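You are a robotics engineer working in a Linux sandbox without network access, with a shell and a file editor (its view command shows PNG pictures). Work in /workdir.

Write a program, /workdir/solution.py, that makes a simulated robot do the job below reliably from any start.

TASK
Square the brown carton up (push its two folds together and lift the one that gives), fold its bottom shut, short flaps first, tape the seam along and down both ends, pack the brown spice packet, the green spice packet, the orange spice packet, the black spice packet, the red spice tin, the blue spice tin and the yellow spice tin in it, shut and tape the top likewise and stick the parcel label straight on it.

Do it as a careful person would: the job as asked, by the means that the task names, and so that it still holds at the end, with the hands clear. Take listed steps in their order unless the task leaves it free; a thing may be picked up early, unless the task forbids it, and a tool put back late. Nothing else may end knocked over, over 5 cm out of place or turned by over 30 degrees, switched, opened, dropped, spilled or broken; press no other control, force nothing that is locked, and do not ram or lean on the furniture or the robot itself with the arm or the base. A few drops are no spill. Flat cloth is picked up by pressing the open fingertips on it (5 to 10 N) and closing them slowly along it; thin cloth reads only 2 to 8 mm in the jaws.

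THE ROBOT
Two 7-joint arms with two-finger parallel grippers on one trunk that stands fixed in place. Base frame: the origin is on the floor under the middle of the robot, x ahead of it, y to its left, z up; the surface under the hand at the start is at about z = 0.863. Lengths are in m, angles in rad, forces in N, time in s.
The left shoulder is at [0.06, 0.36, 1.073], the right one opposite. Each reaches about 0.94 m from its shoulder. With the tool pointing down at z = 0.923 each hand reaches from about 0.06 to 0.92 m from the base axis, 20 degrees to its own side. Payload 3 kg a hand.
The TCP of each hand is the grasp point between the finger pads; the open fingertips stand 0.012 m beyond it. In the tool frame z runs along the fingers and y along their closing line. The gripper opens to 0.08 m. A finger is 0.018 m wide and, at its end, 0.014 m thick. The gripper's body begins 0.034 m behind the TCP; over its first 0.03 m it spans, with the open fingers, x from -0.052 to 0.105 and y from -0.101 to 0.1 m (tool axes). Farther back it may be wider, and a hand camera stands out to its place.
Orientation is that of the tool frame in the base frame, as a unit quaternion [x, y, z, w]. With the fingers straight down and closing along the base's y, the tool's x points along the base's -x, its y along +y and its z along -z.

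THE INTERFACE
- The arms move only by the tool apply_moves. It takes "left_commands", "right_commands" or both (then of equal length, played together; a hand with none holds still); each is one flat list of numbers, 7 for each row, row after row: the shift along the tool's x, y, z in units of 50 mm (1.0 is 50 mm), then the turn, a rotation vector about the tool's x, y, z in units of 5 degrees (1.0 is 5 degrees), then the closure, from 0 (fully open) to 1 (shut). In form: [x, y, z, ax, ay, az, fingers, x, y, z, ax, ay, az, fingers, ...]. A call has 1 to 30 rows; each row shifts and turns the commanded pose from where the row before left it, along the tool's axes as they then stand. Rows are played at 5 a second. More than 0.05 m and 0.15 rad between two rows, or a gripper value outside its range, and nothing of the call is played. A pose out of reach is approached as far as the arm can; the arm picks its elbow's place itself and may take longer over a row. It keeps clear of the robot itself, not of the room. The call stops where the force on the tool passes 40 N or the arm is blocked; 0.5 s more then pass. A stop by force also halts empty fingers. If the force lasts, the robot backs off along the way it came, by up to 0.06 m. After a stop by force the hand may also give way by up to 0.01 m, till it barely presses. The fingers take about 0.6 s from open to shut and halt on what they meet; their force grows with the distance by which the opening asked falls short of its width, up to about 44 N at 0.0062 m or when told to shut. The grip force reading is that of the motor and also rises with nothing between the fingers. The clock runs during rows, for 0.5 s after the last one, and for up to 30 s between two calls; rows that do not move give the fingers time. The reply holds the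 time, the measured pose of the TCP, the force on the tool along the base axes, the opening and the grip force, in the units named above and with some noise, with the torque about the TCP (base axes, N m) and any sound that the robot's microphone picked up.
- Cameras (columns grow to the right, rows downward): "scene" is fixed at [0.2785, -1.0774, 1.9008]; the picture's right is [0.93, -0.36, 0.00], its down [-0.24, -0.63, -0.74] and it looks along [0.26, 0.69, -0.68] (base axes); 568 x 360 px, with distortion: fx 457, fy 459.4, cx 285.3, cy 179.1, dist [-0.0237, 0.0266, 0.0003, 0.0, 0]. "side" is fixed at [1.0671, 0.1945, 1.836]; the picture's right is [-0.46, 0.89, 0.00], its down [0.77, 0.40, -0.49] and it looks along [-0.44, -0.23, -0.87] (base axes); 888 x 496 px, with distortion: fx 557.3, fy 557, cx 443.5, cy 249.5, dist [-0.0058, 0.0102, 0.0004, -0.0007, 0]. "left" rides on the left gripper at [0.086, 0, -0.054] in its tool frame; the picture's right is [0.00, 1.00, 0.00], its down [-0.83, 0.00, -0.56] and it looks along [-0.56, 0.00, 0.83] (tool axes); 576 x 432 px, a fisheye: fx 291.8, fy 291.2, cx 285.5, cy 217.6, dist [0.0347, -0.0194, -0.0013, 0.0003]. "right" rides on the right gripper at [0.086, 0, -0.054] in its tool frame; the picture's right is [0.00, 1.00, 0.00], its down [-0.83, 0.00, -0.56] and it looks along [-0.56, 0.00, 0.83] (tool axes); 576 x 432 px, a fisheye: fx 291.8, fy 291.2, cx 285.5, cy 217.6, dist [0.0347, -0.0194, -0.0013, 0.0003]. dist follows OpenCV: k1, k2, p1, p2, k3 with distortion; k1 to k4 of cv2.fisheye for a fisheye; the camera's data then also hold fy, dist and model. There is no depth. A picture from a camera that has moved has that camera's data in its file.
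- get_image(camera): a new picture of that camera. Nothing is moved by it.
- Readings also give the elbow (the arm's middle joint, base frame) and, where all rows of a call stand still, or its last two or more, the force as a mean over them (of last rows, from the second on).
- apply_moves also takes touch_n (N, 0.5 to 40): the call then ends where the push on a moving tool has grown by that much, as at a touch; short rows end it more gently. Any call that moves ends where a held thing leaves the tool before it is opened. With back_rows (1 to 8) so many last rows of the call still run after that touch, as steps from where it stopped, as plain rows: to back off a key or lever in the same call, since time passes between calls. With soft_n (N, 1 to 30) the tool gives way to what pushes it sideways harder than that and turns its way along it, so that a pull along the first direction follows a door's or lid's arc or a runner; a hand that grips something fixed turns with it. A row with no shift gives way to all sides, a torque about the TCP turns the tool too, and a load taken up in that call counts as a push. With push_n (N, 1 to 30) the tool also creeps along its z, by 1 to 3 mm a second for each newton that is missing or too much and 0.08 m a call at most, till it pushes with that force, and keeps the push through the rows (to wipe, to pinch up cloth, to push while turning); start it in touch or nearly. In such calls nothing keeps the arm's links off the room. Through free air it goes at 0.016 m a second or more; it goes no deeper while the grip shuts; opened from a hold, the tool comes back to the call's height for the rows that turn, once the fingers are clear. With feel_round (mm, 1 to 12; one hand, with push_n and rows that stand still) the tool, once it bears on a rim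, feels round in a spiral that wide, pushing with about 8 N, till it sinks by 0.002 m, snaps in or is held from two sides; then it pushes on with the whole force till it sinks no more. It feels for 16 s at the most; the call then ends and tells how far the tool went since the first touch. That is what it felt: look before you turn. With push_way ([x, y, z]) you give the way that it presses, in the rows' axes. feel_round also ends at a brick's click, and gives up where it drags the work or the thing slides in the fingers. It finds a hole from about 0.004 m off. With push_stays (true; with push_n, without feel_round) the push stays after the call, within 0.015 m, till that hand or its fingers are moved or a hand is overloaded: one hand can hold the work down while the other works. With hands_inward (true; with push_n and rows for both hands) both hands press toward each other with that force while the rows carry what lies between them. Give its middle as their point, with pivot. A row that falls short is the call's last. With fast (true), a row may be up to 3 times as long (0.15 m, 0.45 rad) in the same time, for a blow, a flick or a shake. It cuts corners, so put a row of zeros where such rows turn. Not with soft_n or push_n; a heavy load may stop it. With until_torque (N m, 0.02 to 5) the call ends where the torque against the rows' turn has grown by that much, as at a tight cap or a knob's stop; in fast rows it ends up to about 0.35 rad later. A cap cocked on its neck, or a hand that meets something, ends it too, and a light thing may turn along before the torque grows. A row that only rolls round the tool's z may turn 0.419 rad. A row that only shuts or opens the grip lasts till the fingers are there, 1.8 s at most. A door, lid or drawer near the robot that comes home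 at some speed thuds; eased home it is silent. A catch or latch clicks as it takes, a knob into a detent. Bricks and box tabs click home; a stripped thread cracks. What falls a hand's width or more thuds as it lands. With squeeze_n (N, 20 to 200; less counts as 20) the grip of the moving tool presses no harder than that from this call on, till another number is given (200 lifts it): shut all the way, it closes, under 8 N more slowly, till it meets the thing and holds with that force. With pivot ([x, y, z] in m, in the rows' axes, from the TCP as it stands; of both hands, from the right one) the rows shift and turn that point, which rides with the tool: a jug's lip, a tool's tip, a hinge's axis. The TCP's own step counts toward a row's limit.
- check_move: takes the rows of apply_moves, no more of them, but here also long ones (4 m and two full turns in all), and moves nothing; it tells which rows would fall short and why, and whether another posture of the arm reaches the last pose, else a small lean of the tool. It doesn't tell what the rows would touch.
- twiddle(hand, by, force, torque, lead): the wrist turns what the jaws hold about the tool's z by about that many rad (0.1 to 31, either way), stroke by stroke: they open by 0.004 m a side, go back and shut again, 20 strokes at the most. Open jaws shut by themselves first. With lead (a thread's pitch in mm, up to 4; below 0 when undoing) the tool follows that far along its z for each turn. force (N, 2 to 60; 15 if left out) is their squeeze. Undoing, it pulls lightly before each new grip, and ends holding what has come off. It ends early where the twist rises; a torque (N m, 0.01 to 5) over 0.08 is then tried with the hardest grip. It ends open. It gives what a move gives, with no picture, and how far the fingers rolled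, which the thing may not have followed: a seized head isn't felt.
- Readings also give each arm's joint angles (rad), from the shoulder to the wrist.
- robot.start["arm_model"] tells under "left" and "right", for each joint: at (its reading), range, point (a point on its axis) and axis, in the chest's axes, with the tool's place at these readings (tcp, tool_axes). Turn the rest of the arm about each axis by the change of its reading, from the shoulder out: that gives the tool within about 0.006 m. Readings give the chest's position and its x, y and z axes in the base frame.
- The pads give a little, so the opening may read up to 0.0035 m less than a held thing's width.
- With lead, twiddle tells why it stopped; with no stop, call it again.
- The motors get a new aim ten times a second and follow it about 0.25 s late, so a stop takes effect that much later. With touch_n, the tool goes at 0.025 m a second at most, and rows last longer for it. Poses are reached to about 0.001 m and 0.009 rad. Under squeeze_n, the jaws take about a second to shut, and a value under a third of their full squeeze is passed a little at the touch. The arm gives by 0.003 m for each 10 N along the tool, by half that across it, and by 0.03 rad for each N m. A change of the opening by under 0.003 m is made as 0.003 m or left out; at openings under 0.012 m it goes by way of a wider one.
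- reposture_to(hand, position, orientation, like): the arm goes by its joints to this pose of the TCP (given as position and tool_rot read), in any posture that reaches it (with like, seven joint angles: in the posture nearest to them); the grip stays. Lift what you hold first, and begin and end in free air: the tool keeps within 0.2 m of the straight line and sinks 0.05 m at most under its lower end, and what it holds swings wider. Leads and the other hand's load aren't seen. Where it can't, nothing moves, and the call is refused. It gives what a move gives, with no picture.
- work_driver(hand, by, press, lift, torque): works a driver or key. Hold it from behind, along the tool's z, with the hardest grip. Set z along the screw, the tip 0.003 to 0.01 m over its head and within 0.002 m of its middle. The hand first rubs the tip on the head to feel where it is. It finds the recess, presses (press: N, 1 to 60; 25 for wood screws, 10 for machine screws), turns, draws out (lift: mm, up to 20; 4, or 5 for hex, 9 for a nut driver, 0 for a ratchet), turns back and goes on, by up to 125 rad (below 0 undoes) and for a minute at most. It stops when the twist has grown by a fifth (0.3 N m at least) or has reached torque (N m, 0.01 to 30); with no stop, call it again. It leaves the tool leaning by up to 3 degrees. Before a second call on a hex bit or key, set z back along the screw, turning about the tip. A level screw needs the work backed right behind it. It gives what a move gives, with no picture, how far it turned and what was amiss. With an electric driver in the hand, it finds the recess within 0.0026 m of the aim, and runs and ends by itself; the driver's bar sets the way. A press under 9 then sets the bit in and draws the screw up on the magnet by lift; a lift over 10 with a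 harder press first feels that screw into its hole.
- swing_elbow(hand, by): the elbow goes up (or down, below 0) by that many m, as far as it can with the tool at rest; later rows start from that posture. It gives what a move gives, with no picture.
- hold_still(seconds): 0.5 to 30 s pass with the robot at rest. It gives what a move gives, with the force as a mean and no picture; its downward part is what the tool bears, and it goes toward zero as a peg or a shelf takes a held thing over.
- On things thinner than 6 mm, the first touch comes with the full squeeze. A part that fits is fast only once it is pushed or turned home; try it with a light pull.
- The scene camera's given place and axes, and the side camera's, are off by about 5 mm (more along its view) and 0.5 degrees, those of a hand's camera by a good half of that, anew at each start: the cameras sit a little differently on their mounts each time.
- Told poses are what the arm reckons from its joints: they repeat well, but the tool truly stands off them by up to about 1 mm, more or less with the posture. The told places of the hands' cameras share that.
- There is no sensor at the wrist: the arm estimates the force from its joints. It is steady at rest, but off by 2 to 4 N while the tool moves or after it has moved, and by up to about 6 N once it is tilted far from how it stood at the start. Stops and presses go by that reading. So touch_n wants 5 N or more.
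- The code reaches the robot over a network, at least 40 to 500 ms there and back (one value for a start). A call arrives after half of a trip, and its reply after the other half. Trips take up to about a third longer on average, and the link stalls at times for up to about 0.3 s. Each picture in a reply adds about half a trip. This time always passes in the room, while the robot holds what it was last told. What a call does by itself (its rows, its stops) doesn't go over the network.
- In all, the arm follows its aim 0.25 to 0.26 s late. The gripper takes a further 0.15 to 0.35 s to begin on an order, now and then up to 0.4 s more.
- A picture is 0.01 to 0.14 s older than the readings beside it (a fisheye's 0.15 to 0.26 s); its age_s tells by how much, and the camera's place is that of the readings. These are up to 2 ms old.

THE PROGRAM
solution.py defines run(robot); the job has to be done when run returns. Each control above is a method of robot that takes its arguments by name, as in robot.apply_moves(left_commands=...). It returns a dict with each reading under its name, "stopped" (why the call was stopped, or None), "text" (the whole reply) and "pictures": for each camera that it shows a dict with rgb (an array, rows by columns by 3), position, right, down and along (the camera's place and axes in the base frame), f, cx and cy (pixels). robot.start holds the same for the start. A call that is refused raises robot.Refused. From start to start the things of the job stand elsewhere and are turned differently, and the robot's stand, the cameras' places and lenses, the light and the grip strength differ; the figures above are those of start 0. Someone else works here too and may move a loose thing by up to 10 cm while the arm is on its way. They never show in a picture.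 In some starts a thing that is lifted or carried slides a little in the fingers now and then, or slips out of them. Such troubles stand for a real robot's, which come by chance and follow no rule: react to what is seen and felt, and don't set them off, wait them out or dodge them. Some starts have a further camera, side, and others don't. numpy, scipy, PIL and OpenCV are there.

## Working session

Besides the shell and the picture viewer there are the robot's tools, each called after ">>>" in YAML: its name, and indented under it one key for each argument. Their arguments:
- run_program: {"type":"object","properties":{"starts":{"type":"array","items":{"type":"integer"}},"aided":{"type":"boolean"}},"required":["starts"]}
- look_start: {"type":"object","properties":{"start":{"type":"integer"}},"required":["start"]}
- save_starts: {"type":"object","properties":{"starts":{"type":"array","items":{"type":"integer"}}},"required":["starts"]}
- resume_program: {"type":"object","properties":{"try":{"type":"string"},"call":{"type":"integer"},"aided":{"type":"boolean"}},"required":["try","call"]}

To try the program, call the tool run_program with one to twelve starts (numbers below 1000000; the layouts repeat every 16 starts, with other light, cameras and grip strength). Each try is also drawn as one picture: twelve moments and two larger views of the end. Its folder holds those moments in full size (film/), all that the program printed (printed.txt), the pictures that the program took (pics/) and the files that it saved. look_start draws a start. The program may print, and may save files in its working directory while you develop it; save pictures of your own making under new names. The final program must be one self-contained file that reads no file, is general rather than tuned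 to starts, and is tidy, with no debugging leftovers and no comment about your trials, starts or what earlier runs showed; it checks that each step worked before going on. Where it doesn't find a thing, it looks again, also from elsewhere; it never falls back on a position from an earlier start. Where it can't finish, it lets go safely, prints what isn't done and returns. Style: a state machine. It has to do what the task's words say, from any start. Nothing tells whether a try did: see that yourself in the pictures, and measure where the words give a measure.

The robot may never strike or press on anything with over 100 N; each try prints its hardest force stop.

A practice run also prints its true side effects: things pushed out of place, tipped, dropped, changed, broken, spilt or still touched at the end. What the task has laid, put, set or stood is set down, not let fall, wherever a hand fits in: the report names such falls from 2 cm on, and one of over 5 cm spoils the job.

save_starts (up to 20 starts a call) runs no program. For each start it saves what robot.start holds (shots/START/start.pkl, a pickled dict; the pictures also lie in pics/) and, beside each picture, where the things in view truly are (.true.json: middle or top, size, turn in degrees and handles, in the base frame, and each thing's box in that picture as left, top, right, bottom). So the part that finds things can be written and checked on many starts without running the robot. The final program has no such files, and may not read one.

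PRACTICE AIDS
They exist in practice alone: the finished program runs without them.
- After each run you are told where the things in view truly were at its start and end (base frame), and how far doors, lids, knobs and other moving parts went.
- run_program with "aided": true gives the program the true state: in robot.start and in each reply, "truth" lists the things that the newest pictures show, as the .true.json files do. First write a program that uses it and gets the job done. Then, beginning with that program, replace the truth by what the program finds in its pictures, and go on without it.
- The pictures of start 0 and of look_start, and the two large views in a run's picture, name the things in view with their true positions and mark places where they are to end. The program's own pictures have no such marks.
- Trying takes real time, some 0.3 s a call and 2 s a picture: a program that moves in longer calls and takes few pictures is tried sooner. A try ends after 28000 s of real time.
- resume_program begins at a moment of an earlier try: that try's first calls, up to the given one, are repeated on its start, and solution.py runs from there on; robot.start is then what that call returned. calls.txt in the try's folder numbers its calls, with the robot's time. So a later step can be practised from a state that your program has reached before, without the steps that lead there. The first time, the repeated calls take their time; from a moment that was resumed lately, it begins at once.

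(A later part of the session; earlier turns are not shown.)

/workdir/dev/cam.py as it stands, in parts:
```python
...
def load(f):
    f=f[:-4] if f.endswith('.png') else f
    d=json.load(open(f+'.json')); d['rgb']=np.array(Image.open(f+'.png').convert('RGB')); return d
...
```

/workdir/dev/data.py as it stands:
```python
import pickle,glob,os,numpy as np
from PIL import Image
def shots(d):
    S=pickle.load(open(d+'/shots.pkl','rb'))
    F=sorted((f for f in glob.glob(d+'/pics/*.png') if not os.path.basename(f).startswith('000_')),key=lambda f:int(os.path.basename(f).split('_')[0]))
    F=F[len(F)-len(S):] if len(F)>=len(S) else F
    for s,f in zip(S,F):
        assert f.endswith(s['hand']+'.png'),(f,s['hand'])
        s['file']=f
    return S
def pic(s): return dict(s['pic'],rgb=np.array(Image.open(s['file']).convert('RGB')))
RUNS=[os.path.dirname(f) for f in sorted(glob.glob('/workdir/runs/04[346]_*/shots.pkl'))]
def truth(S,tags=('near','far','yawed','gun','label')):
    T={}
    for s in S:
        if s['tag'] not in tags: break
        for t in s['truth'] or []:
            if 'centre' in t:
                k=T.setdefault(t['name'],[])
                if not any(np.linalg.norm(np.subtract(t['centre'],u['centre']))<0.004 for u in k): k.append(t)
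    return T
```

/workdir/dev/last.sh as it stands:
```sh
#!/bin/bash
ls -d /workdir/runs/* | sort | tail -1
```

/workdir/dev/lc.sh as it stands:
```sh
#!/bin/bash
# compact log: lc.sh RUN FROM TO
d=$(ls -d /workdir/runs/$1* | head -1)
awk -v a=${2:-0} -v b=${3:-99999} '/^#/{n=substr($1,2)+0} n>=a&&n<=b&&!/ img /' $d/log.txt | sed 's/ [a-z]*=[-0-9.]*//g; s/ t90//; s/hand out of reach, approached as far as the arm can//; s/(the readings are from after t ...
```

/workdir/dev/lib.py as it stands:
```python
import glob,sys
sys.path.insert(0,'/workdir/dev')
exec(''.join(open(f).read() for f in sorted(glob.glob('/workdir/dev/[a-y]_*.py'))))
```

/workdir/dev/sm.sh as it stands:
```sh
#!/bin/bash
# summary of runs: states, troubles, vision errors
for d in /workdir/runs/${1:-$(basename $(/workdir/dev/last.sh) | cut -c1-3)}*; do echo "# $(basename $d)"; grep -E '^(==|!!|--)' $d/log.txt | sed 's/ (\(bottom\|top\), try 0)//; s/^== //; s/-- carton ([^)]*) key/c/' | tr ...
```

>>> run_program:
  starts: [23,24,25,26,27,28,29,31]
  aided: true

```text
start 23: the program ran to its end; ended at 1233 s after 527 calls; force stops 0; side effects: none; picture: runs/085_start23/film.png
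truly, at the start (base frame, m): brown carton middle [0.656, 0.046, 0.865], turned -88.0 degrees; spice packet middle [0.707, 0.298, 0.882], turned -91.0 degrees; brown carton inside top [0.611, 0.045, 0.951], turned -88.0 degrees; spice packet middle [0.894, 0.273, 0.882], turned 27.0 degrees; spice packet middle [0.767, 0.422, 0.882], turned 178.0 degrees; spice packet middle [0.664, 0.414, 0.882], turned -151.0 degrees; spice tin middle [0.626, 0.216, 0.882], turned 27.0 degrees; spice tin middle [0.478, 0.198, 0.882], turned 113.0 degrees; spice tin middle [0.567, 0.301, 0.882], turned 73.0 degrees; parcel label middle [0.785, -0.483, 0.938], turned -97.0 degrees; brown carton back wall middle [0.662, -0.123, 0.875], turned to 178.0 degrees (shut 90.0, open 0.0); brown carton back bottom flap middle [0.568, -0.127, 0.875], turned to 0.0 degrees (shut 90.0, open 0.0); brown carton back top flap middle [0.755, -0.12, 0.875], turned to 0.0 degrees (shut 90.0, open 0.0); brown carton right top flap middle [0.753, -0.155, 0.868], turned to -0.0 degrees (shut 90.0, open 0.0); red tape gun middle [0.646, -0.314, 0.892], turned 10.0 degrees; brown carton front bottom flap middle [0.562, 0.043, 0.865], turned to 0.0 degrees (shut 90.0, open 0.0)
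truly, at the end (base frame, m): brown carton middle [0.535, -0.071, 0.915], turned 176.0 degrees; spice packet middle [0.632, 0.054, 0.889], turned 103.0 degrees; brown carton inside top [0.541, 0.015, 0.871], turned 176.0 degrees; spice packet middle [0.452, 0.069, 0.889], turned -103.0 degrees; spice packet middle [0.497, 0.061, 0.889], turned -102.0 degrees; spice packet middle [0.557, 0.055, 0.887], turned -95.0 degrees; spice tin middle [0.632, -0.017, 0.89], turned -16.0 degrees; spice tin middle [0.452, -0.003, 0.89], turned 97.0 degrees; spice tin middle [0.543, -0.008, 0.886], turned 32.0 degrees; parcel label middle [0.536, -0.025, 0.968], turned -94.0 degrees; red tape gun middle [0.65, -0.311, 0.892], turned 10.0 degrees; brown carton back top flap middle [0.544, 0.059, 0.966], turned to 90.2 degrees (shut 90.0, open 0.0); label feeder middle [0.811, -0.486, 0.9], turned -97.0 degrees; brown carton right top flap middle [0.463, 0.021, 0.962], turned to 90.0 degrees (shut 90.0, open 0.0); brown carton back wall middle [0.547, 0.102, 0.915], turned to 90.3 degrees (shut 90.0, open 0.0); brown carton left top flap middle [0.62, 0.01, 0.962], turned to 90.0 degrees (shut 90.0, open 0.0)
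truly, parts that move: brown carton back wall turns from 90 (shut) to 0 (open) degrees: 178 at the start, 90.1 to 178 on the way, 90.3 at the end; brown carton back bottom flap turns from 90 (shut) to 0 (open) degrees: 0 at the start, 0 to 90.3 on the way, 90 at the end; brown carton back top flap turns from 90 (shut) to 0 (open) degrees: 0 at the start, 0 to 90.3 on the way, 90.2 at the end; brown carton right top flap turns from 90 (shut) to 0 (open) degrees: -0 at the start, -0 to 120.8 on the way, 90 at the end; brown carton front bottom flap turns from 90 (shut) to 0 (open) degrees: 0 at the start, 0 to 90.3 on the way, 90 at the end; brown carton left bottom flap turns from 90 (shut) to 0 (open) degrees: 0 at the start, -0.9 to 119.8 on the way, 89.7 at the end; brown carton left top flap turns from 90 (shut) to 0 (open) degrees: 0 at the start, -1.5 to 114.7 on the way, 90 at the end; brown carton left wall turns from 90 (shut) to 0 (open) degrees: 2 at the start, 2 to 131.4 on the way, 89.7 at the end
pack: not where it was: brown
pack: not where it was: brown
pack: not where it was: brown
pack: not where it was: brown

start 24: the program ran to its end; ended at 1288 s after 569 calls; force stops 0; side effects: none; picture: runs/085_start24/film.png
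truly, at the start (base frame, m): brown carton middle [0.622, -0.019, 0.865], turned -53.0 degrees; spice packet middle [0.685, 0.235, 0.882], turned 6.0 degrees; brown carton inside top [0.586, -0.046, 0.951], turned -53.0 degrees; spice packet middle [0.69, 0.411, 0.882], turned -150.0 degrees; spice packet middle [0.789, 0.151, 0.882], turned -61.0 degrees; spice packet middle [0.727, 0.323, 0.882], turned 95.0 degrees; spice tin middle [0.596, 0.255, 0.882], turned -120.0 degrees; spice tin middle [0.511, 0.193, 0.882], turned -50.0 degrees; spice tin middle [0.554, 0.352, 0.882], turned 173.0 degrees; parcel label middle [0.694, -0.57, 0.938], turned -87.0 degrees; brown carton back bottom flap middle [0.648, -0.211, 0.875], turned to 0.0 degrees (shut 90.0, open 0.0); brown carton right bottom flap middle [0.672, -0.237, 0.868], turned to -0.0 degrees (shut 90.0, open 0.0); brown carton back wall middle [0.724, -0.155, 0.875], turned to 178.0 degrees (shut 90.0, open 0.0); brown carton front bottom flap middle [0.547, -0.075, 0.865], turned to 0.0 degrees (shut 90.0, open 0.0); red tape gun middle [0.667, -0.405, 0.892], turned 6.0 degrees; brown carton left bottom flap middle [0.529, -0.045, 0.872], turned to 0.0 degrees (shut 90.0, open 0.0)
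truly, at the end (base frame, m): brown carton middle [0.533, -0.069, 0.915], turned 175.0 degrees; spice packet middle [0.628, 0.054, 0.889], turned -81.0 degrees; brown carton inside top [0.541, 0.018, 0.871], turned 175.0 degrees; spice packet middle [0.447, 0.066, 0.889], turned 80.0 degrees; spice packet middle [0.491, 0.062, 0.889], turned 80.0 degrees; spice packet middle [0.554, 0.056, 0.887], turned -94.0 degrees; spice tin middle [0.628, -0.015, 0.89], turned -151.0 degrees; spice tin middle [0.445, -0.002, 0.89], turned -83.0 degrees; spice tin middle [0.537, -0.009, 0.886], turned 120.0 degrees; parcel label middle [0.532, -0.023, 0.968], turned -95.0 degrees; red tape gun middle [0.668, -0.392, 0.892], turned 5.0 degrees; brown carton back top flap middle [0.539, 0.062, 0.966], turned to 90.2 degrees (shut 90.0, open 0.0); label feeder middle [0.719, -0.568, 0.9], turned -87.0 degrees; brown carton right top flap middle [0.46, 0.026, 0.962], turned to 90.0 degrees (shut 90.0, open 0.0); brown carton back wall middle [0.543, 0.105, 0.915], turned to 91.7 degrees (shut 90.0, open 0.0); brown carton left top flap middle [0.616, 0.01, 0.962], turned to 90.0 degrees (shut 90.0, open 0.0)
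truly, parts that move: brown carton back bottom flap turns from 90 (shut) to 0 (open) degrees: 0 at the start, -0.5 to 90.3 on the way, 90 at the end; brown carton right bottom flap turns from 90 (shut) to 0 (open) degrees: -0 at the start, -1.9 to 115.7 on the way, 89.7 at the end; brown carton back wall turns from 90 (shut) to 0 (open) degrees: 178 at the start, 90.1 to 178 on the way, 91.7 at the end; brown carton front bottom flap turns from 90 (shut) to 0 (open) degrees: 0 at the start, 0 to 90.3 on the way, 90 at the end; brown carton left bottom flap turns from 90 (shut) to 0 (open) degrees: 0 at the start, -0.6 to 121.7 on the way, 89.7 at the end; brown carton left top flap turns from 90 (shut) to 0 (open) degrees: 0 at the start, -1.5 to 118.5 on the way, 90 at the end; brown carton front top flap turns from 90 (shut) to 0 (open) degrees: 0 at the start, 0 to 90.3 on the way, 90.2 at the end; brown carton left wall turns from 90 (shut) to 0 (open) degrees: 2 at the start, 2 to 131.6 on the way, 88.3 at the end
tape: the held thing has slipped out
tape: can't get the tape gun to its place
pack: the held thing has slipped out
pack: the held thing has slipped out

start 25: the program ran to its end; ended at 458 s after 210 calls; force stops 0; side effects: none; picture: runs/085_start25/film.png
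truly, at the start (base frame, m): brown carton middle [0.523, 0.017, 0.865], turned -170.0 degrees; spice packet middle [0.733, 0.089, 0.882], turned 162.0 degrees; brown carton inside top [0.516, 0.061, 0.951], turned -170.0 degrees; spice packet middle [0.501, 0.277, 0.882], turned 72.0 degrees; spice packet middle [0.704, 0.201, 0.882], turned 146.0 degrees; spice packet middle [0.704, 0.363, 0.882], turned 146.0 degrees; spice tin middle [0.374, 0.256, 0.882], turned 169.0 degrees; spice tin middle [0.605, 0.312, 0.882], turned -57.0 degrees; spice tin middle [0.426, 0.386, 0.882], turned -28.0 degrees; parcel label middle [0.679, -0.554, 0.938], turned -94.0 degrees; brown carton left top flap middle [0.573, -0.066, 0.872], turned to 0.0 degrees (shut 90.0, open 0.0); red tape gun middle [0.531, -0.283, 0.892], turned 17.0 degrees; brown carton front top flap middle [0.539, -0.076, 0.865], turned to 0.0 degrees (shut 90.0, open 0.0); brown carton left wall middle [0.558, 0.023, 0.872], turned to 2.0 degrees (shut 90.0, open 0.0); carton leaflet middle [0.946, 0.042, 0.996], turned -91.0 degrees; brown carton left bottom flap middle [0.543, 0.112, 0.872], turned to 0.0 degrees (shut 90.0, open 0.0)
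truly, at the end (base frame, m): spice packet middle [0.558, 0.398, 0.882], turned -135.0 degrees; brown carton inside top [0.516, 0.061, 0.951], turned -170.0 degrees; spice packet middle [0.317, 0.337, 0.882], turned 45.0 degrees; spice packet middle [0.298, 0.198, 0.882], turned 135.0 degrees; spice packet middle [0.704, 0.363, 0.882], turned 146.0 degrees; spice tin middle [0.374, 0.256, 0.882], turned 169.0 degrees; spice tin middle [0.618, 0.326, 0.882], turned -58.0 degrees; spice tin middle [0.426, 0.386, 0.882], turned -28.0 degrees; parcel label middle [0.679, -0.554, 0.938], turned -94.0 degrees; brown carton left bottom flap middle [0.543, 0.112, 0.872], turned to 0.0 degrees (shut 90.0, open 0.0); brown carton front bottom flap middle [0.507, 0.109, 0.865], turned to 0.0 degrees (shut 90.0, open 0.0); brown carton left wall middle [0.558, 0.023, 0.872], turned to 2.0 degrees (shut 90.0, open 0.0)
truly, parts that move: brown carton left top flap turns from 90 (shut) to 0 (open) degrees: 0 at the start, 0 to 0 on the way, 0 at the end; brown carton front top flap turns from 90 (shut) to 0 (open) degrees: 0 at the start, 0 to 0 on the way, 0 at the end; brown carton left wall turns from 90 (shut) to 0 (open) degrees: 2 at the start, 2 to 2 on the way, 2 at the end; brown carton left bottom flap turns from 90 (shut) to 0 (open) degrees: 0 at the start, 0 to 0 on the way, 0 at the end; brown carton front bottom flap turns from 90 (shut) to 0 (open) degrees: 0 at the start, 0 to 0 on the way, 0 at the end; brown carton back top flap turns from 90 (shut) to 0 (open) degrees: 0 at the start, 0 to 0 on the way, 0 at the end; brown carton back bottom flap turns from 90 (shut) to 0 (open) degrees: 0 at the start, 0 to 0 on the way, 0 at the end; brown carton back wall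 turns from 90 (shut) to 0 (open) degrees: 178 at the start, 178 to 178 on the way, 178 at the end
clear: a pose was out of reach
clear: a pose was out of reach
clear: a pose was out of reach
clear: a pose was out of reach
clear: a pose was out of reach
clear: a pose was out of reach
clear: a pose was out of reach
clear: a pose was out of reach
Not done: the step 'clear' (bottom, 0 items packed) and all that follows it.

start 26: the program ran to its end; ended at 1014 s after 478 calls; force stops 0; side effects: none; picture: runs/085_start26/film.png
truly, at the start (base frame, m): brown carton middle [0.589, -0.013, 0.865], turned -83.0 degrees; spice packet middle [0.392, 0.288, 0.882], turned 67.0 degrees; brown carton inside top [0.544, -0.019, 0.951], turned -83.0 degrees; spice packet middle [0.592, 0.161, 0.882], turned -166.0 degrees; spice packet middle [0.726, 0.348, 0.882], turned 74.0 degrees; spice packet middle [0.814, 0.129, 0.882], turned 39.0 degrees; spice tin middle [0.616, 0.285, 0.882], turned -92.0 degrees; spice tin middle [0.676, 0.196, 0.882], turned 101.0 degrees; spice tin middle [0.525, 0.281, 0.882], turned -117.0 degrees; parcel label middle [0.758, -0.556, 0.938], turned -87.0 degrees; brown carton back wall middle [0.611, -0.182, 0.875], turned to 178.0 degrees (shut 90.0, open 0.0); brown carton back bottom flap middle [0.518, -0.194, 0.875], turned to 0.0 degrees (shut 90.0, open 0.0); brown carton back top flap middle [0.704, -0.169, 0.875], turned to 0.0 degrees (shut 90.0, open 0.0); brown carton right bottom flap middle [0.526, -0.228, 0.868], turned to -0.0 degrees (shut 90.0, open 0.0); brown carton left wall middle [0.584, 0.022, 0.872], turned to 2.0 degrees (shut 90.0, open 0.0); brown carton front bottom flap middle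 [0.496, -0.025, 0.865], turned to 0.0 degrees (shut 90.0, open 0.0)
truly, at the end (base frame, m): brown carton middle [0.529, -0.064, 0.915], turned 174.0 degrees; spice packet middle [0.627, 0.057, 0.889], turned -74.0 degrees; brown carton inside top [0.538, 0.022, 0.871], turned 174.0 degrees; spice packet middle [0.449, 0.078, 0.889], turned -104.0 degrees; spice packet middle [0.493, 0.071, 0.889], turned -104.0 degrees; spice packet middle [0.553, 0.058, 0.887], turned 84.0 degrees; spice tin middle [0.623, -0.017, 0.89], turned -130.0 degrees; spice tin middle [0.445, 0.004, 0.89], turned 50.0 degrees; spice tin middle [0.535, -0.007, 0.886], turned -154.0 degrees; parcel label middle [0.53, -0.019, 0.968], turned -96.0 degrees; red tape gun middle [0.579, -0.381, 0.892], turned 5.0 degrees; brown carton back top flap middle [0.54, 0.066, 0.966], turned to 90.2 degrees (shut 90.0, open 0.0); label feeder middle [0.784, -0.555, 0.9], turned -87.0 degrees; brown carton right top flap middle [0.459, 0.032, 0.962], turned to 90.0 degrees (shut 90.0, open 0.0); brown carton back wall middle [0.544, 0.109, 0.915], turned to 91.3 degrees (shut 90.0, open 0.0); brown carton left top flap middle [0.615, 0.012, 0.962], turned to 90.0 degrees (shut 90.0, open 0.0)
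truly, parts that move: brown carton back wall turns from 90 (shut) to 0 (open) degrees: 178 at the start, 90.4 to 178 on the way, 91.3 at the end; brown carton back bottom flap turns from 90 (shut) to 0 (open) degrees: 0 at the start, -1.8 to 90.3 on the way, 90 at the end; brown carton back top flap turns from 90 (shut) to 0 (open) degrees: 0 at the start, 0 to 90.3 on the way, 90.2 at the end; brown carton right bottom flap turns from 90 (shut) to 0 (open) degrees: -0 at the start, -1.9 to 119.6 on the way, 89.7 at the end; brown carton left wall turns from 90 (shut) to 0 (open) degrees: 2 at the start, 2 to 130.7 on the way, 88.7 at the end; brown carton front bottom flap turns from 90 (shut) to 0 (open) degrees: 0 at the start, 0 to 90.3 on the way, 90 at the end; brown carton left bottom flap turns from 90 (shut) to 0 (open) degrees: 0 at the start, -0.7 to 124.1 on the way, 89.7 at the end; brown carton left top flap turns from 90 (shut) to 0 (open) degrees: 0 at the start, -1.5 to 117.8 on the way, 90 at the end
clear: the held thing has slipped out
pack: not where it was: green

start 27: the program ran to its end; ended at 681 s after 292 calls; force stops 0; side effects: none; picture: runs/085_start27/film.png
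truly, at the start (base frame, m): spice packet middle [0.882, 0.293, 0.882], turned -171.0 degrees; brown carton inside top [0.554, 0.046, 0.951], turned -109.0 degrees; spice packet middle [0.487, 0.441, 0.882], turned -3.0 degrees; spice packet middle [0.762, 0.311, 0.882], turned -59.0 degrees; spice packet middle [0.601, 0.336, 0.882], turned 151.0 degrees; spice tin middle [0.557, 0.252, 0.882], turned -176.0 degrees; spice tin middle [0.495, 0.345, 0.882], turned 33.0 degrees; spice tin middle [0.672, 0.216, 0.882], turned -134.0 degrees; parcel label middle [0.68, -0.49, 0.938], turned -106.0 degrees; brown carton back wall middle [0.541, -0.129, 0.875], turned to 178.0 degrees (shut 90.0, open 0.0); brown carton back bottom flap middle [0.452, -0.099, 0.875], turned to 0.0 degrees (shut 90.0, open 0.0); brown carton right wall middle [0.529, -0.163, 0.868], turned to 2.0 degrees (shut 90.0, open 0.0); brown carton right bottom flap middle [0.444, -0.133, 0.868], turned to -0.0 degrees (shut 90.0, open 0.0); brown carton back top flap middle [0.63, -0.159, 0.875], turned to 0.0 degrees (shut 90.0, open 0.0); brown carton right top flap middle [0.615, -0.191, 0.868], turned to -0.0 degrees (shut 90.0, open 0.0); brown carton front bottom flap middle [0.507, 0.062, 0.865], turned to 0.0 degrees (shut 90.0, open 0.0)
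truly, at the end (base frame, m): brown carton middle [0.572, 0.046, 0.999], turned 5.0 degrees; spice packet middle [0.727, 0.433, 0.882], turned 135.0 degrees; brown carton inside top [0.565, 0.133, 1.044], turned 5.0 degrees; spice packet middle [0.487, 0.441, 0.882], turned -3.0 degrees; spice packet middle [0.762, 0.311, 0.882], turned -59.0 degrees; spice packet middle [0.601, 0.336, 0.882], turned 151.0 degrees; spice tin middle [0.557, 0.252, 0.882], turned -176.0 degrees; spice tin middle [0.495, 0.345, 0.882], turned 33.0 degrees; spice tin middle [0.604, 0.451, 0.882], turned -135.0 degrees; parcel label middle [0.68, -0.49, 0.938], turned -106.0 degrees; brown carton front bottom flap middle [0.568, 0.089, 1.05], turned to 90.2 degrees (shut 90.0, open 0.0); brown carton left bottom flap middle [0.487, 0.126, 1.046], turned to 90.0 degrees (shut 90.0, open 0.0); brown carton left wall middle [0.444, 0.123, 0.999], turned to 89.6 degrees (shut 90.0, open 0.0); brown carton right bottom flap middle [0.643, 0.14, 1.046], turned to 90.0 degrees (shut 90.0, open 0.0); brown carton front top flap middle [0.572, 0.047, 0.906], turned to 0.9 degrees (shut 90.0, open 0.0); brown carton back bottom flap middle [0.562, 0.176, 1.05], turned to 90.3 degrees (shut 90.0, open 0.0)
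truly, parts that move: brown carton back wall turns from 90 (shut) to 0 (open) degrees: 178 at the start, 90.3 to 178 on the way, 90.4 at the end; brown carton back bottom flap turns from 90 (shut) to 0 (open) degrees: 0 at the start, -1.3 to 90.3 on the way, 90.3 at the end; brown carton right wall turns from 90 (shut) to 0 (open) degrees: 2 at the start, 2 to 131.7 on the way, 89.7 at the end; brown carton right bottom flap turns from 90 (shut) to 0 (open) degrees: -0 at the start, -1.8 to 120.4 on the way, 90 at the end; brown carton back top flap turns from 90 (shut) to 0 (open) degrees: 0 at the start, 0 to 0.1 on the way, 0.1 at the end; brown carton right top flap turns from 90 (shut) to 0 (open) degrees: -0 at the start, -0 to -0 on the way, -0 at the end; brown carton front bottom flap turns from 90 (shut) to 0 (open) degrees: 0 at the start, 0 to 90.3 on the way, 90.2 at the end; brown carton left bottom flap turns from 90 (shut) to 0 (open) degrees: 0 at the start, -1 to 122 on the way, 90 at the end
clear: the held thing has slipped out
tape: the held thing has slipped out
tape: the held thing has slipped out
tape: there is nothing in the fingers
tape: there is nothing in the fingers
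tape: there is nothing in the fingers
tape: there is nothing in the fingers
tape: there is nothing in the fingers
tape: there is nothing in the fingers
Not done: the step 'tape' (bottom, 0 items packed) and all that follows it.

start 28: the program ran to its end; ended at 925 s after 423 calls; force stops 0; side effects: none; picture: runs/085_start28/film.png
truly, at the start (base frame, m): brown carton middle [0.602, 0.064, 0.865], turned -100.0 degrees; spice packet middle [0.744, 0.444, 0.882], turned 120.0 degrees; brown carton inside top [0.558, 0.072, 0.951], turned -100.0 degrees; spice packet middle [0.47, 0.273, 0.882], turned -100.0 degrees; spice packet middle [0.468, 0.425, 0.882], turned 10.0 degrees; spice packet middle [0.712, 0.275, 0.882], turned -146.0 degrees; spice tin middle [0.392, 0.135, 0.882], turned -170.0 degrees; spice tin middle [0.362, 0.234, 0.882], turned -122.0 degrees; spice tin middle [0.604, 0.298, 0.882], turned -111.0 degrees; parcel label middle [0.671, -0.505, 0.938], turned -93.0 degrees; brown carton back bottom flap middle [0.479, -0.086, 0.875], turned to 0.0 degrees (shut 90.0, open 0.0); brown carton right bottom flap middle [0.476, -0.121, 0.868], turned to -0.0 degrees (shut 90.0, open 0.0); brown carton back wall middle [0.571, -0.103, 0.875], turned to 178.0 degrees (shut 90.0, open 0.0); brown carton front bottom flap middle [0.51, 0.081, 0.865], turned to 0.0 degrees (shut 90.0, open 0.0); brown carton left bottom flap middle [0.52, 0.115, 0.872], turned to 0.0 degrees (shut 90.0, open 0.0); brown carton left wall middle [0.609, 0.099, 0.872], turned to 2.0 degrees (shut 90.0, open 0.0)
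truly, at the end (base frame, m): brown carton middle [0.527, -0.073, 0.915], turned 173.0 degrees; spice packet middle [0.625, 0.047, 0.889], turned -78.0 degrees; brown carton inside top [0.537, 0.013, 0.871], turned 173.0 degrees; spice packet middle [0.447, 0.071, 0.889], turned 73.0 degrees; spice packet middle [0.491, 0.062, 0.889], turned 73.0 degrees; spice packet middle [0.552, 0.05, 0.887], turned -96.0 degrees; spice tin middle [0.621, -0.027, 0.89], turned 162.0 degrees; spice tin middle [0.443, -0.004, 0.89], turned -153.0 degrees; spice tin middle [0.533, -0.013, 0.886], turned -150.0 degrees; parcel label middle [0.527, -0.027, 0.968], turned -97.0 degrees; label feeder middle [0.697, -0.506, 0.9], turned -93.0 degrees; red tape gun middle [0.571, -0.331, 0.892], turned -4.0 degrees; brown carton back top flap middle [0.536, 0.058, 0.966], turned to 90.2 degrees (shut 90.0, open 0.0); brown carton right top flap middle [0.456, 0.024, 0.962], turned to 90.0 degrees (shut 90.0, open 0.0); brown carton back wall middle [0.541, 0.1, 0.915], turned to 92.2 degrees (shut 90.0, open 0.0); brown carton left top flap middle [0.612, 0.003, 0.962], turned to 90.0 degrees (shut 90.0, open 0.0)
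truly, parts that move: brown carton back bottom flap turns from 90 (shut) to 0 (open) degrees: 0 at the start, -0.9 to 90.3 on the way, 90 at the end; brown carton right bottom flap turns from 90 (shut) to 0 (open) degrees: -0 at the start, -1.4 to 116 on the way, 89.7 at the end; brown carton back wall turns from 90 (shut) to 0 (open) degrees: 178 at the start, 90.7 to 178 on the way, 92.2 at the end; brown carton front bottom flap turns from 90 (shut) to 0 (open) degrees: 0 at the start, 0 to 90.3 on the way, 90 at the end; brown carton left bottom flap turns from 90 (shut) to 0 (open) degrees: 0 at the start, -1.4 to 122.5 on the way, 89.7 at the end; brown carton left wall turns from 90 (shut) to 0 (open) degrees: 2 at the start, 2 to 132 on the way, 87.8 at the end; brown carton left top flap turns from 90 (shut) to 0 (open) degrees: 0 at the start, -1.5 to 116.8 on the way, 90 at the end; brown carton front top flap turns from 90 (shut) to 0 (open) degrees: 0 at the start, 0 to 90.3 on the way, 90.2 at the end

start 29: the program ran to its end; ended at 1482 s after 752 calls; force stops 0; side effects: none; picture: runs/085_start29/film.png
truly, at the start (base frame, m): brown carton middle [0.66, -0.014, 0.865], turned -94.0 degrees; spice packet middle [0.698, 0.412, 0.882], turned -110.0 degrees; brown carton inside top [0.616, -0.012, 0.951], turned -94.0 degrees; spice packet middle [0.385, 0.196, 0.882], turned -85.0 degrees; spice packet middle [0.552, 0.324, 0.882], turned 158.0 degrees; spice packet middle [0.877, 0.267, 0.882], turned 15.0 degrees; spice tin middle [0.707, 0.309, 0.882], turned -158.0 degrees; spice tin middle [0.514, 0.208, 0.882], turned 66.0 degrees; spice tin middle [0.603, 0.212, 0.882], turned 60.0 degrees; parcel label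 middle [0.691, -0.551, 0.938], turned -88.0 degrees; brown carton back bottom flap middle [0.556, -0.178, 0.875], turned to 0.0 degrees (shut 90.0, open 0.0); brown carton front bottom flap middle [0.567, -0.009, 0.865], turned to 0.0 degrees (shut 90.0, open 0.0); brown carton left bottom flap middle [0.573, 0.026, 0.872], turned to 0.0 degrees (shut 90.0, open 0.0); brown carton right bottom flap middle [0.558, -0.213, 0.868], turned to -0.0 degrees (shut 90.0, open 0.0); brown carton back wall middle [0.65, -0.184, 0.875], turned to 178.0 degrees (shut 90.0, open 0.0); brown carton left wall middle [0.663, 0.021, 0.872], turned to 2.0 degrees (shut 90.0, open 0.0)
truly, at the end (base frame, m): brown carton middle [0.485, -0.137, 0.915], turned 144.0 degrees; spice packet middle [0.568, -0.041, 0.885], turned 54.0 degrees; brown carton inside top [0.536, -0.067, 0.871], turned 144.0 degrees; spice packet middle [0.559, -0.037, 0.923], turned 54.0 degrees; spice packet middle [0.577, -0.151, 0.889], turned 30.0 degrees; spice packet middle [0.44, -0.054, 0.889], turned 67.0 degrees; spice tin middle [0.52, -0.091, 0.886], turned 131.0 degrees; spice tin middle [0.518, -0.09, 0.925], turned -23.0 degrees; spice tin middle [0.379, 0.318, 0.882], turned 94.0 degrees; parcel label middle [0.691, -0.551, 0.938], turned -88.0 degrees; brown carton right top flap middle [0.437, 0.005, 1.005], turned to -0.6 degrees (shut 90.0, open 0.0); brown carton front top flap middle [0.485, -0.137, 1.009], turned to 0.2 degrees (shut 90.0, open 0.0); brown carton left top flap middle [0.635, -0.138, 1.005], turned to -0.4 degrees (shut 90.0, open 0.0); brown carton right wall middle [0.437, 0.005, 0.915], turned to 89.8 degrees (shut 90.0, open 0.0); brown carton back top flap middle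 [0.586, 0.004, 1.009], turned to 0.5 degrees (shut 90.0, open 0.0); brown carton back wall middle [0.587, 0.004, 0.915], turned to 90.2 degrees (shut 90.0, open 0.0)
truly, parts that move: brown carton back bottom flap turns from 90 (shut) to 0 (open) degrees: 0 at the start, -0.5 to 90.3 on the way, 90 at the end; brown carton front bottom flap turns from 90 (shut) to 0 (open) degrees: 0 at the start, 0 to 90.3 on the way, 90 at the end; brown carton left bottom flap turns from 90 (shut) to 0 (open) degrees: 0 at the start, -0.6 to 117.6 on the way, 89.7 at the end; brown carton right bottom flap turns from 90 (shut) to 0 (open) degrees: -0 at the start, -1.8 to 118.7 on the way, 89.7 at the end; brown carton back wall turns from 90 (shut) to 0 (open) degrees: 178 at the start, 89.8 to 178 on the way, 90.2 at the end; brown carton left wall turns from 90 (shut) to 0 (open) degrees: 2 at the start, 2 to 130.6 on the way, 89.8 at the end; brown carton left top flap turns from 90 (shut) to 0 (open) degrees: 0 at the start, -0.6 to 0 on the way, -0.4 at the end; brown carton back top flap turns from 90 (shut) to 0 (open) degrees: 0 at the start, 0 to 1.8 on the way, 0.5 at the end
pack: not where it was: black
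pack: not where it was: black
pack: not where it was: black
pack: not where it was: black
pack: not where it was: black
pack: not where it was: black
pack: there is no room in the carton for the yellow item
pack: there is no room in the carton for the yellow item
pack: there is no room in the carton for the yellow item
pack: the held thing has slipped out
pack: there is no room in the carton for the yellow item
pack: there is no room in the carton for the yellow item
pack: the held thing has slipped out
pack: there is no room in the carton for the yellow item
Not done: the step 'pack' (top, 6 items packed) and all that follows it.

start 31: the program ran to its end; ended at 1009 s after 475 calls; force stops 0; side effects: none; picture: runs/085_start31/film.png
truly, at the start (base frame, m): brown carton middle [0.717, 0.068, 0.865], turned -112.0 degrees; spice packet middle [0.812, 0.264, 0.882], turned -168.0 degrees; brown carton inside top [0.676, 0.085, 0.951], turned -112.0 degrees; spice packet middle [0.691, 0.396, 0.882], turned -150.0 degrees; spice packet middle [0.856, 0.394, 0.882], turned 54.0 degrees; spice packet middle [0.924, 0.271, 0.882], turned 106.0 degrees; spice tin middle [0.586, 0.283, 0.882], turned -41.0 degrees; spice tin middle [0.529, 0.142, 0.882], turned 144.0 degrees; spice tin middle [0.525, 0.41, 0.882], turned 77.0 degrees; parcel label middle [0.717, -0.557, 0.938], turned -87.0 degrees; brown carton back wall middle [0.652, -0.09, 0.875], turned to 178.0 degrees (shut 90.0, open 0.0); brown carton back bottom flap middle [0.566, -0.054, 0.875], turned to 0.0 degrees (shut 90.0, open 0.0); brown carton back top flap middle [0.739, -0.125, 0.875], turned to 0.0 degrees (shut 90.0, open 0.0); brown carton right bottom flap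 middle [0.556, -0.088, 0.868], turned to -0.0 degrees (shut 90.0, open 0.0); red tape gun middle [0.646, -0.37, 0.892], turned 5.0 degrees; brown carton front bottom flap middle [0.63, 0.103, 0.865], turned to 0.0 degrees (shut 90.0, open 0.0)
truly, at the end (base frame, m): brown carton middle [0.531, -0.069, 0.915], turned 176.0 degrees; spice packet middle [0.628, 0.054, 0.889], turned -79.0 degrees; brown carton inside top [0.538, 0.017, 0.871], turned 176.0 degrees; spice packet middle [0.447, 0.069, 0.889], turned -101.0 degrees; spice packet middle [0.554, 0.057, 0.887], turned -94.0 degrees; spice tin middle [0.626, -0.018, 0.89], turned -83.0 degrees; spice tin middle [0.446, -0.004, 0.89], turned 119.0 degrees; spice tin middle [0.537, -0.01, 0.886], turned 28.0 degrees; parcel label middle [0.53, -0.024, 0.968], turned -94.0 degrees; red tape gun middle [0.651, -0.367, 0.892], turned 5.0 degrees; brown carton back top flap middle [0.54, 0.061, 0.966], turned to 90.2 degrees (shut 90.0, open 0.0); label feeder middle [0.743, -0.556, 0.9], turned -87.0 degrees; brown carton right top flap middle [0.459, 0.024, 0.962], turned to 90.0 degrees (shut 90.0, open 0.0); brown carton back wall middle [0.543, 0.104, 0.915], turned to 90.7 degrees (shut 90.0, open 0.0); brown carton left top flap middle [0.616, 0.011, 0.962], turned to 90.0 degrees (shut 90.0, open 0.0); brown carton front top flap middle [0.535, -0.026, 0.966], turned to 90.2 degrees (shut 90.0, open 0.0)
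truly, parts that move: brown carton back wall turns from 90 (shut) to 0 (open) degrees: 178 at the start, 90.4 to 178 on the way, 90.7 at the end; brown carton back bottom flap turns from 90 (shut) to 0 (open) degrees: 0 at the start, -1 to 90.3 on the way, 90 at the end; brown carton back top flap turns from 90 (shut) to 0 (open) degrees: 0 at the start, 0 to 90.3 on the way, 90.2 at the end; brown carton right bottom flap turns from 90 (shut) to 0 (open) degrees: -0 at the start, -2 to 121.9 on the way, 89.7 at the end; brown carton front bottom flap turns from 90 (shut) to 0 (open) degrees: 0 at the start, 0 to 90.3 on the way, 90 at the end; brown carton left bottom flap turns from 90 (shut) to 0 (open) degrees: 0 at the start, -0.6 to 119.4 on the way, 89.7 at the end; brown carton left wall turns from 90 (shut) to 0 (open) degrees: 2 at the start, 2 to 131.2 on the way, 89.3 at the end; brown carton left top flap turns from 90 (shut) to 0 (open) degrees: 0 at the start, -1.5 to 118.7 on the way, 90 at the end
pack: not where it was: black
```

```bash
cd /workdir; W=700 dev/sm.sh 085_start25 | head -2; grep -m1 -B14 -A2 '^!! clear' runs/085_start25/log.txt | cut -c1-330; echo; grep -E '^(!!|\.\.|==)' runs/085_start29/log.txt | awk '/pack/{p=1} p' | cut -c1-200 | head -70
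```

```text
# 085_start25
survey @0;clear @9;clear @19;clear @30;clear @40;!! clear: a pose was out of reach;clear (bottom, try 1) @56;!! clear: a pose was out of reach;clear (bottom, try 2) @78;!! clear: a pose was out of reach;clear (bottom, try 3) @100;!! clear: a pose was out of reach;clear (bottom, try 4) @122;!! clear: a pose was out of reach;clear (bottom, try 5) @144;!! clear: a pose was out of reach;clear (bottom, try 6) @166;!! clear: a pose was out of reach;clear (bottom, try 7) @188;!! clear: a pose was out of reach;end @210;
#38  t93 L(0.2981,0.1972,0.9193) F(0.5,0.5,0.4) o0.0431 C(0.523,0.017,0.865) y-170 t0 bbf=0.0 btf=0.0 bw=178.0 fbf=0.0 lbf=0.0 lw=2.0  
#39  t95 L(0.2985,0.1969,0.8908) F(0.0,0.9,-0.6) o0.0431 C(0.523,0.017,0.865) y-170 t0 bbf=0.0 btf=0.0 bw=178.0 fbf=0.0 lbf=0.0 lw=2.0  
#40  t99 L(0.2979,0.1972,1.1140) F(-2.7,-0.3,-0.5) o0.0621 C(0.523,0.017,0.865) y-170 t0 bbf=0.0 btf=0.0 bw=178.0 fbf=0.0 lbf=0.0  
== clear (bottom, try 0) @40
#41  t104 L(0.6050,0.3123,0.9687) F(-2.6,-0.6,1.6) o0.0651 C(0.523,0.017,0.865) y-170 t0 bbf=0.0 fbf=0.0 lbf=0.0 ltf=0.0 lw=2.0  
#42 img left C(0.523,0.017,0.865) y-170 t0 bbf=0.0 fbf=0.0 lbf=0.0 ltf=0.0 lw=2.0
.. blue moved (2,-0,12) score 0.69
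#43  t105 L(0.6055,0.3121,0.9292) F(0.6,-2.1,-0.7) o0.0651 C(0.523,0.017,0.865) y-170 t0 bbf=0.0 fbf=0.0 lbf=0.0 ltf=0.0 lw=2.0  
#44  t108 L(0.6057,0.3121,0.8892) F(1.7,-1.3,-1.1) o0.0651 C(0.523,0.017,0.865) y-170 t0 bbf=0.0 fbf=0.0 lbf=0.0 ltf=0.0 lw=2.0  
#45 img left bbf=0.0 fbf=0.0 ftf=0.0 lbf=0.0 ltf=0.0 lw=2.0
.. blue moved (3,-1,-9) score 0.55
#46  t111 L(0.6057,0.3119,0.8893) F(1.8,-0.9,-1.4) o0.0473 bbf=0.0 fbf=0.0 ftf=0.0 lbf=0.0 ltf=0.0 lw=2.0  
#47  t113 L(0.6057,0.3127,0.9692) F(1.5,-0.4,-1.3) o0.0473 bbf=0.0 fbf=0.0 ftf=0.0 lbf=0.0 ltf=0.0 lw=2.0  
#48  t117 L(0.2791,0.4377,0.9644) F(1.4,0.7,-0.6) o0.0473 bbf=0.0 fbf=0.0 ftf=0.0 lbf=0.0  left hand out of reach, approached as far as the arm can: row 14 (row 14: joint 2, 4 at its end (1 is at the shoulder); short by 0.007 m and 0.0 rad)
!! clear: a pose was out of reach
#49 img scene bbf=0.0 fbf=0.0 ftf=0.0 lbf=0.0
#50  t121 L(0.6059,0.3127,0.9189) F(-0.1,0.0,-1.5) o0.0472 bbf=0.0 fbf=0.0 ftf=0.0 lbf=0.0 ltf=0.0 lw=2.0  

== pack (top, try 0) @175
.. found black(0.610,0.459,90.810) blue(0.432,0.301,-15.843) yellow(0.471,0.401,15.698) missing green
.. found green(0.386,0.196,95.387) 
.. brown moved (-1,0,1) score 0.67
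.. brown moved (-0,0,-0) score 0.65
== pack (top, try 0) @205
.. green moved (-0,-0,0) score 0.72
.. green moved (0,0,1) score 0.63
== pack (top, try 0) @221
.. orange moved (-1,0,-1) score 0.68
.. orange moved (1,1,1) score 0.38
== pack (top, try 0) @253
.. black moved (-0,3,-1) score 0.35
.. black moved (2,4,-1) score 0.07
!! pack: not where it was: black
== pack (top, try 1) @263
.. found black(0.610,0.459,90.892) blue(0.432,0.301,3.356) yellow(0.471,0.401,13.486) 
.. black moved (-1,3,-1) score 0.35
.. black moved (-1,2,1) score 0.08
!! pack: not where it was: black
== pack (top, try 2) @287
.. found black(0.610,0.459,91.250) blue(0.432,0.301,-0.377) yellow(0.471,0.401,11.682) 
.. black moved (-1,3,-2) score 0.36
.. black moved (3,4,-0) score 0.08
!! pack: not where it was: black
== pack (top, try 3) @311
.. found black(0.610,0.459,90.341) blue(0.431,0.300,-18.861) yellow(0.471,0.401,12.707) 
.. black moved (-0,3,-1) score 0.35
.. black moved (-2,3,-3) score 0.08
!! pack: not where it was: black
== pack (top, try 4) @335
.. found black(0.610,0.460,90.684) blue(0.432,0.301,0.278) yellow(0.471,0.401,16.851) 
.. black moved (-1,3,-1) score 0.35
.. black moved (7,7,7) score 0.09
!! pack: not where it was: black
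== pack (top, try 5) @358
.. found black(0.610,0.459,90.621) blue(0.431,0.300,22.087) yellow(0.471,0.401,13.307) 
.. black moved (-1,3,-1) score 0.34
.. black moved (-2,4,-0) score 0.10
!! pack: not where it was: black
== pack (top, try 6) @382
.. found black(0.610,0.459,91.213) blue(0.431,0.300,23.249) yellow(0.471,0.401,13.167) 
.. black moved (-0,4,-1) score 0.35
.. black moved (4,-7,5) score 0.12
== pack (top, try 0) @428
.. red moved (-1,3,-3) score 0.51
.. red moved (1,-1,15) score 0.43
== pack (top, try 0) @444
.. blue moved (-1,1,8) score 0.60
.. blue moved (1,-2,25) score 0.47
== pack (top, try 0) @460
.. yellow moved (-1,1,0) score 0.75
.. yellow moved (1,-2,6) score 0.47
!! pack: there is no room in the carton for the yellow item
== pack (top, try 1) @488
.. found yellow(0.469,0.401,14.620) 
.. yellow moved (-1,1,5) score 0.70
.. yellow moved (2,-1,6) score 0.49
!! pack: there is no room in the carton for the yellow item
== pack (top, try 2) @529
.. found yellow(0.469,0.400,14.225) 
.. yellow moved (-1,1,3) score 0.71
.. yellow moved (2,-1,-13) score 0.45
!! pack: there is no room in the carton for the yellow item
== pack (top, try 3) @571
.. found yellow(0.469,0.398,14.525) 
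.. yellow moved (-1,1,3) score 0.71
.. yellow moved (2,-1,6) score 0.45
!! pack: the held thing has slipped out
== pack (top, try 4) @598
```

```bash
cd /workdir && cat dev/ov.py; grep -E 'edges' -r runs/085_start25/log.txt | head -2; python3 - <<'E'
import pickle
for s in (25,29):
    S=pickle.load(open('/workdir/runs/085_start%d/states.pkl'%s,'rb')); print(S[2]['edges'])
E
W=200 dev/lc.sh 085_start29 183 253 | cut -c1-200
```

```text
"""helpers: views from a run's shots, overlays"""
exec(open('/workdir/dev/lib.py').read())
import data,pickle,os
from PIL import Image
def run_dir(n): return sorted(glob.glob('/workdir/runs/%s*'%n))[0]
def mounts_of(d): return pickle.load(open((d if os.path.exists(d+'/states.pkl') else run_dir('054'))+'/states.pkl','rb'))[-1]['job']['mounts']
def views_of(run,ns):
    d=run_dir(run); M=mounts_of(d); S={s['n']:s for s in data.shots(d)}
    return [View(data.pic(S[n]),S[n]['hand'],S[n]['opening'],M[S[n]['hand']]) for n in ns]
def pix(v,P):
    x,y,z=((np.atleast_2d(P)-v.eye)@v.axes.T).T; c=v.picture; r=np.maximum(np.hypot(x,y),1e-9); a=np.arctan2(r,z); s=a*np.polyval([*c['dist'][::-1],1],a*a)/r
    return np.c_[x*s*c['f']+c['cx'],y*s*c['fy']+c['cy']]
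def draw(v,parts=(),pose=None,like=None,pts=None):
    im=np.ascontiguousarray(v.picture['rgb'] if like is None else np.uint8(np.dstack([v.likeness(like)*255]*3)))
    im=im.copy()
    for col,c in parts:
        P=placed(c,pose); ahead=P.mean(0)-v.eye; pl=tool(ahead,v.axes[0])[:,:2]; R=P-v.eye; f=R@pl/(R@ahead)[:,None]
        H=P[cv2.convexHull(np.float32(f),returnPoints=False)[:,0]]
        for a,b in zip(H,np.roll(H,-1,0)):
            for u in pix(v,np.linspace(a,b,25)): cv2.circle(im,(int(round(u[0])),int(round(u[1]))),0,(255,0,255),-1)
    if pts is not None:
        for u in pix(v,pts): cv2.circle(im,(int(round(u[0])),int(round(u[1]))),1,(0,255,255),-1)
    return im[::-1,::-1]
def sheet(ims,cols,scale=1,out='/workdir/v/m.png'):
    h,w=ims[0].shape[:2]; ims=list(ims)+[np.zeros_like(ims[0])]*(-len(ims)%cols)
    W=np.vstack([np.hstack(ims[i:i+cols]) for i in range(0,len(ims),cols)])
    Image.fromarray(W).resize((int(W.shape[1]*scale),int(W.shape[0]*scale)),Image.LANCZOS).save(out)
def wall(run,n=None,pose=(0.5375,0.018,170),h=0.187,k=-1,hand='left'):
    d=run_dir(run); n=n or [s['n'] for s in data.shots(d) if s['hand']==hand][-1]
    v,=views_of(run,[n]); b=Box(pose,h); v.hidden[:]=False
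    P=b.at(k*0.1235,0,0)+np.arange(-0.1,0.1,0.0005)[None,:,None]*b.s+np.arange(0.02,-0.12,-0.0005)[:,None,None]*Z
    im=np.dstack([np.nan_to_num(v.sample(np.float32(v.picture['rgb'][...,c]),P)) for c in range(3)]).astype(np.uint8).copy()
    for u in np.arange(0,0.11,0.02): cv2.line(im,(0,int((u+0.02)/0.0005)),(30,int((u+0.02)/0.0005)),(0,0,0)); cv2.putText(im,'%d'%round(u*1000),(32,int((u+0.02)/0.0005)+4),0,0.4,(0,0,0))
    return im
(np.float64(0.19800000000000004), np.float64(0.4872258432766208))
(np.float64(0.23000000000000007), np.float64(0.5118374376667303))
.. brown moved (-1,0,1) score 0.67
#184 t437 L(0.702,0.424,0.928) F(-2.3,-1.6,0.6) o0.0619  
#185 t439 L(0.703,0.423,0.888) F(-2.1,-0.5,2.1) o0.0619  
.. brown moved (-0,0,-0) score 0.65
#187 t442 L(0.703,0.423,0.888) F(-2.0,-0.7,2.1) o0.0429  
#188 t444 L(0.703,0.423,0.968) F(-1.4,-0.5,0.1) o0.0429  
#190 t445 L(0.702,0.423,1.112) F(-1.3,-0.6,0.7) o0.0429  
#191 t451 L(0.536,-0.029,1.112) F(-2.5,-1.0,-0.3) o0.0429  
#192 t452 L(0.537,-0.029,1.112) F(-1.7,0.0,-0.9) o0.0429  
#193 t453 L(0.537,-0.029,1.033) F(-2.7,-0.8,0.5) o0.0429  
#194 t459 L(0.537,-0.028,0.903) F(-1.3,0.3,1.3) o0.0429  
#195 t460 L(0.551,-0.039,0.904) F(-2.0,-1.5,0.1) o0.0429  
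#196 t463 L(0.552,-0.039,0.933) F(-1.2,0.2,1.1) o0.0540  
#197 t465 L(0.515,-0.012,0.933) F(0.1,-0.7,0.2) o0.0000  
#198 t467 L(0.514,-0.012,0.905) F(-1.1,-1.1,0.0) o0.0000  
#199 t468 L(0.524,-0.019,0.905) F(-2.2,-1.1,3.9) o0.0000  
#200 t470 L(0.530,-0.023,0.905) F(-3.3,0.6,4.1) o0.0000  
#201 t471 L(0.536,-0.028,0.905) F(-2.9,0.1,3.5) o0.0000  
#202 t472 L(0.543,-0.033,0.905) F(-2.4,0.0,3.7) o0.0000  
#203 t473 L(0.549,-0.038,0.905) F(-1.2,0.3,4.0) o0.0000  
#204 t478 L(0.550,-0.039,0.906) F(-0.4,-0.8,6.6) o0.0087  
#205 t482 L(0.536,-0.028,1.113) F(-1.8,-0.5,0.6) o0.0399  
== pack (top, try 0) @205
#206 t488 L(0.383,0.207,0.968) F(-3.0,-1.0,1.2) o0.0627  
.. green moved (-0,-0,0) score 0.72
#208 t490 L(0.384,0.208,0.930) F(-1.5,-0.5,1.2) o0.0627  
#209 t492 L(0.384,0.207,0.888) F(-2.3,-1.5,0.6) o0.0627  
.. green moved (0,0,1) score 0.63
#211 t494 L(0.384,0.207,0.889) F(-1.9,-0.5,0.7) o0.0429  
#212 t496 L(0.384,0.208,0.969) F(-2.5,-0.8,0.2) o0.0429  
#214 t498 L(0.384,0.208,1.113) F(-1.6,-0.6,-0.8) o0.0429  
#215 t503 L(0.552,-0.041,1.113) F(-1.6,-1.2,0.5) o0.0429  
#216 t504 L(0.553,-0.040,1.113) F(-1.0,-1.6,-0.7) o0.0429  
#217 t505 L(0.553,-0.040,1.033) F(-1.5,-0.2,0.2) o0.0429  
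#218 t510 L(0.554,-0.040,0.930) F(-0.6,-0.1,1.2) o0.0429  STOP:stopped in row 8 (left hand): the force on the tool changed by as much as was asked; the commanded pose now li 
#219 t511 L(0.552,-0.040,0.930) F(-1.6,-1.0,-1.3) o0.0429  
#220 t514 L(0.552,-0.041,0.960) F(-2.0,-1.3,0.9) o0.0540  
#221 t516 L(0.552,-0.040,1.113) F(-1.5,-1.8,0.7) o0.0403  
== pack (top, try 0) @221
#222 t521 L(0.541,0.328,0.968) F(-1.8,-0.1,1.4) o0.0631  
.. orange moved (-1,0,-1) score 0.68
#224 t523 L(0.540,0.328,0.928) F(-1.7,-0.2,1.0) o0.0631  
#225 t525 L(0.540,0.327,0.889) F(-1.2,-1.1,-0.1) o0.0631  
.. orange moved (1,1,1) score 0.38
#227 t528 L(0.540,0.327,0.889) F(-1.1,-1.1,-0.2) o0.0429  
#228 t529 L(0.540,0.327,0.969) F(-1.5,-0.7,-0.9) o0.0429  
#230 t531 L(0.541,0.327,1.113) F(-1.1,-1.2,-1.1) o0.0429  
#231 t534 L(0.553,-0.042,1.111) F(-1.6,0.2,-0.5) o0.0429  
#232 t536 L(0.553,-0.040,1.113) F(-1.8,0.5,-0.1) o0.0429  
#233 t537 L(0.552,-0.041,1.033) F(-2.2,-0.5,1.5) o0.0429  
#234 t541 L(0.552,-0.041,0.968) F(-1.4,0.4,2.6) o0.0429  STOP:stopped in row 6 (left hand): the force on the tool changed by as much as was asked; the commanded pose now li 
#235 t543 L(0.552,-0.041,1.111) F(-1.6,-1.1,-1.3) o0.0429  
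#236 t549 L(0.520,-0.084,1.111) F(-2.1,-1.0,-0.4) o0.0429  
#237 t550 L(0.520,-0.084,1.113) F(-2.6,-0.9,0.2) o0.0429  
#238 t551 L(0.520,-0.083,1.033) F(-2.7,-0.7,-0.1) o0.0429  
#239 t557 L(0.520,-0.084,0.904) F(-2.2,0.7,0.2) o0.0429  
#240 t558 L(0.535,-0.095,0.904) F(-2.0,-0.7,-0.5) o0.0429  
#241 t561 L(0.535,-0.095,0.934) F(-1.4,0.0,0.6) o0.0540  
#242 t564 L(0.497,-0.067,0.933) F(0.3,-1.7,0.6) o0.0000  
#243 t565 L(0.498,-0.067,0.905) F(-0.7,-0.6,0.8) o0.0000  
#244 t567 L(0.510,-0.077,0.904) F(-3.0,-1.1,0.7) o0.0000  
#245 t568 L(0.517,-0.081,0.904) F(-2.6,-0.3,0.4) o0.0000  
#246 t569 L(0.523,-0.086,0.904) F(-2.3,0.2,1.2) o0.0000  
#247 t570 L(0.530,-0.091,0.904) F(-2.3,0.8,0.2) o0.0000  
#248 t572 L(0.533,-0.094,0.904) F(-1.5,0.8,0.8) o0.0080  
#249 t573 L(0.533,-0.094,0.904) F(-1.3,1.0,0.8) o0.0239  
#250 t574 L(0.533,-0.094,0.904) F(-1.4,0.9,0.8) o0.0399  
#251 t576 L(0.533,-0.094,0.904) F(-1.5,0.9,0.8) o0.0559  
#252 t577 L(0.533,-0.094,0.904) F(-1.4,1.2,0.4) o0.0718  
#253 t580 L(0.520,-0.083,1.114) F(-1.1,-0.3,0.2) o0.0399  
== pack (top, try 0) @253
```

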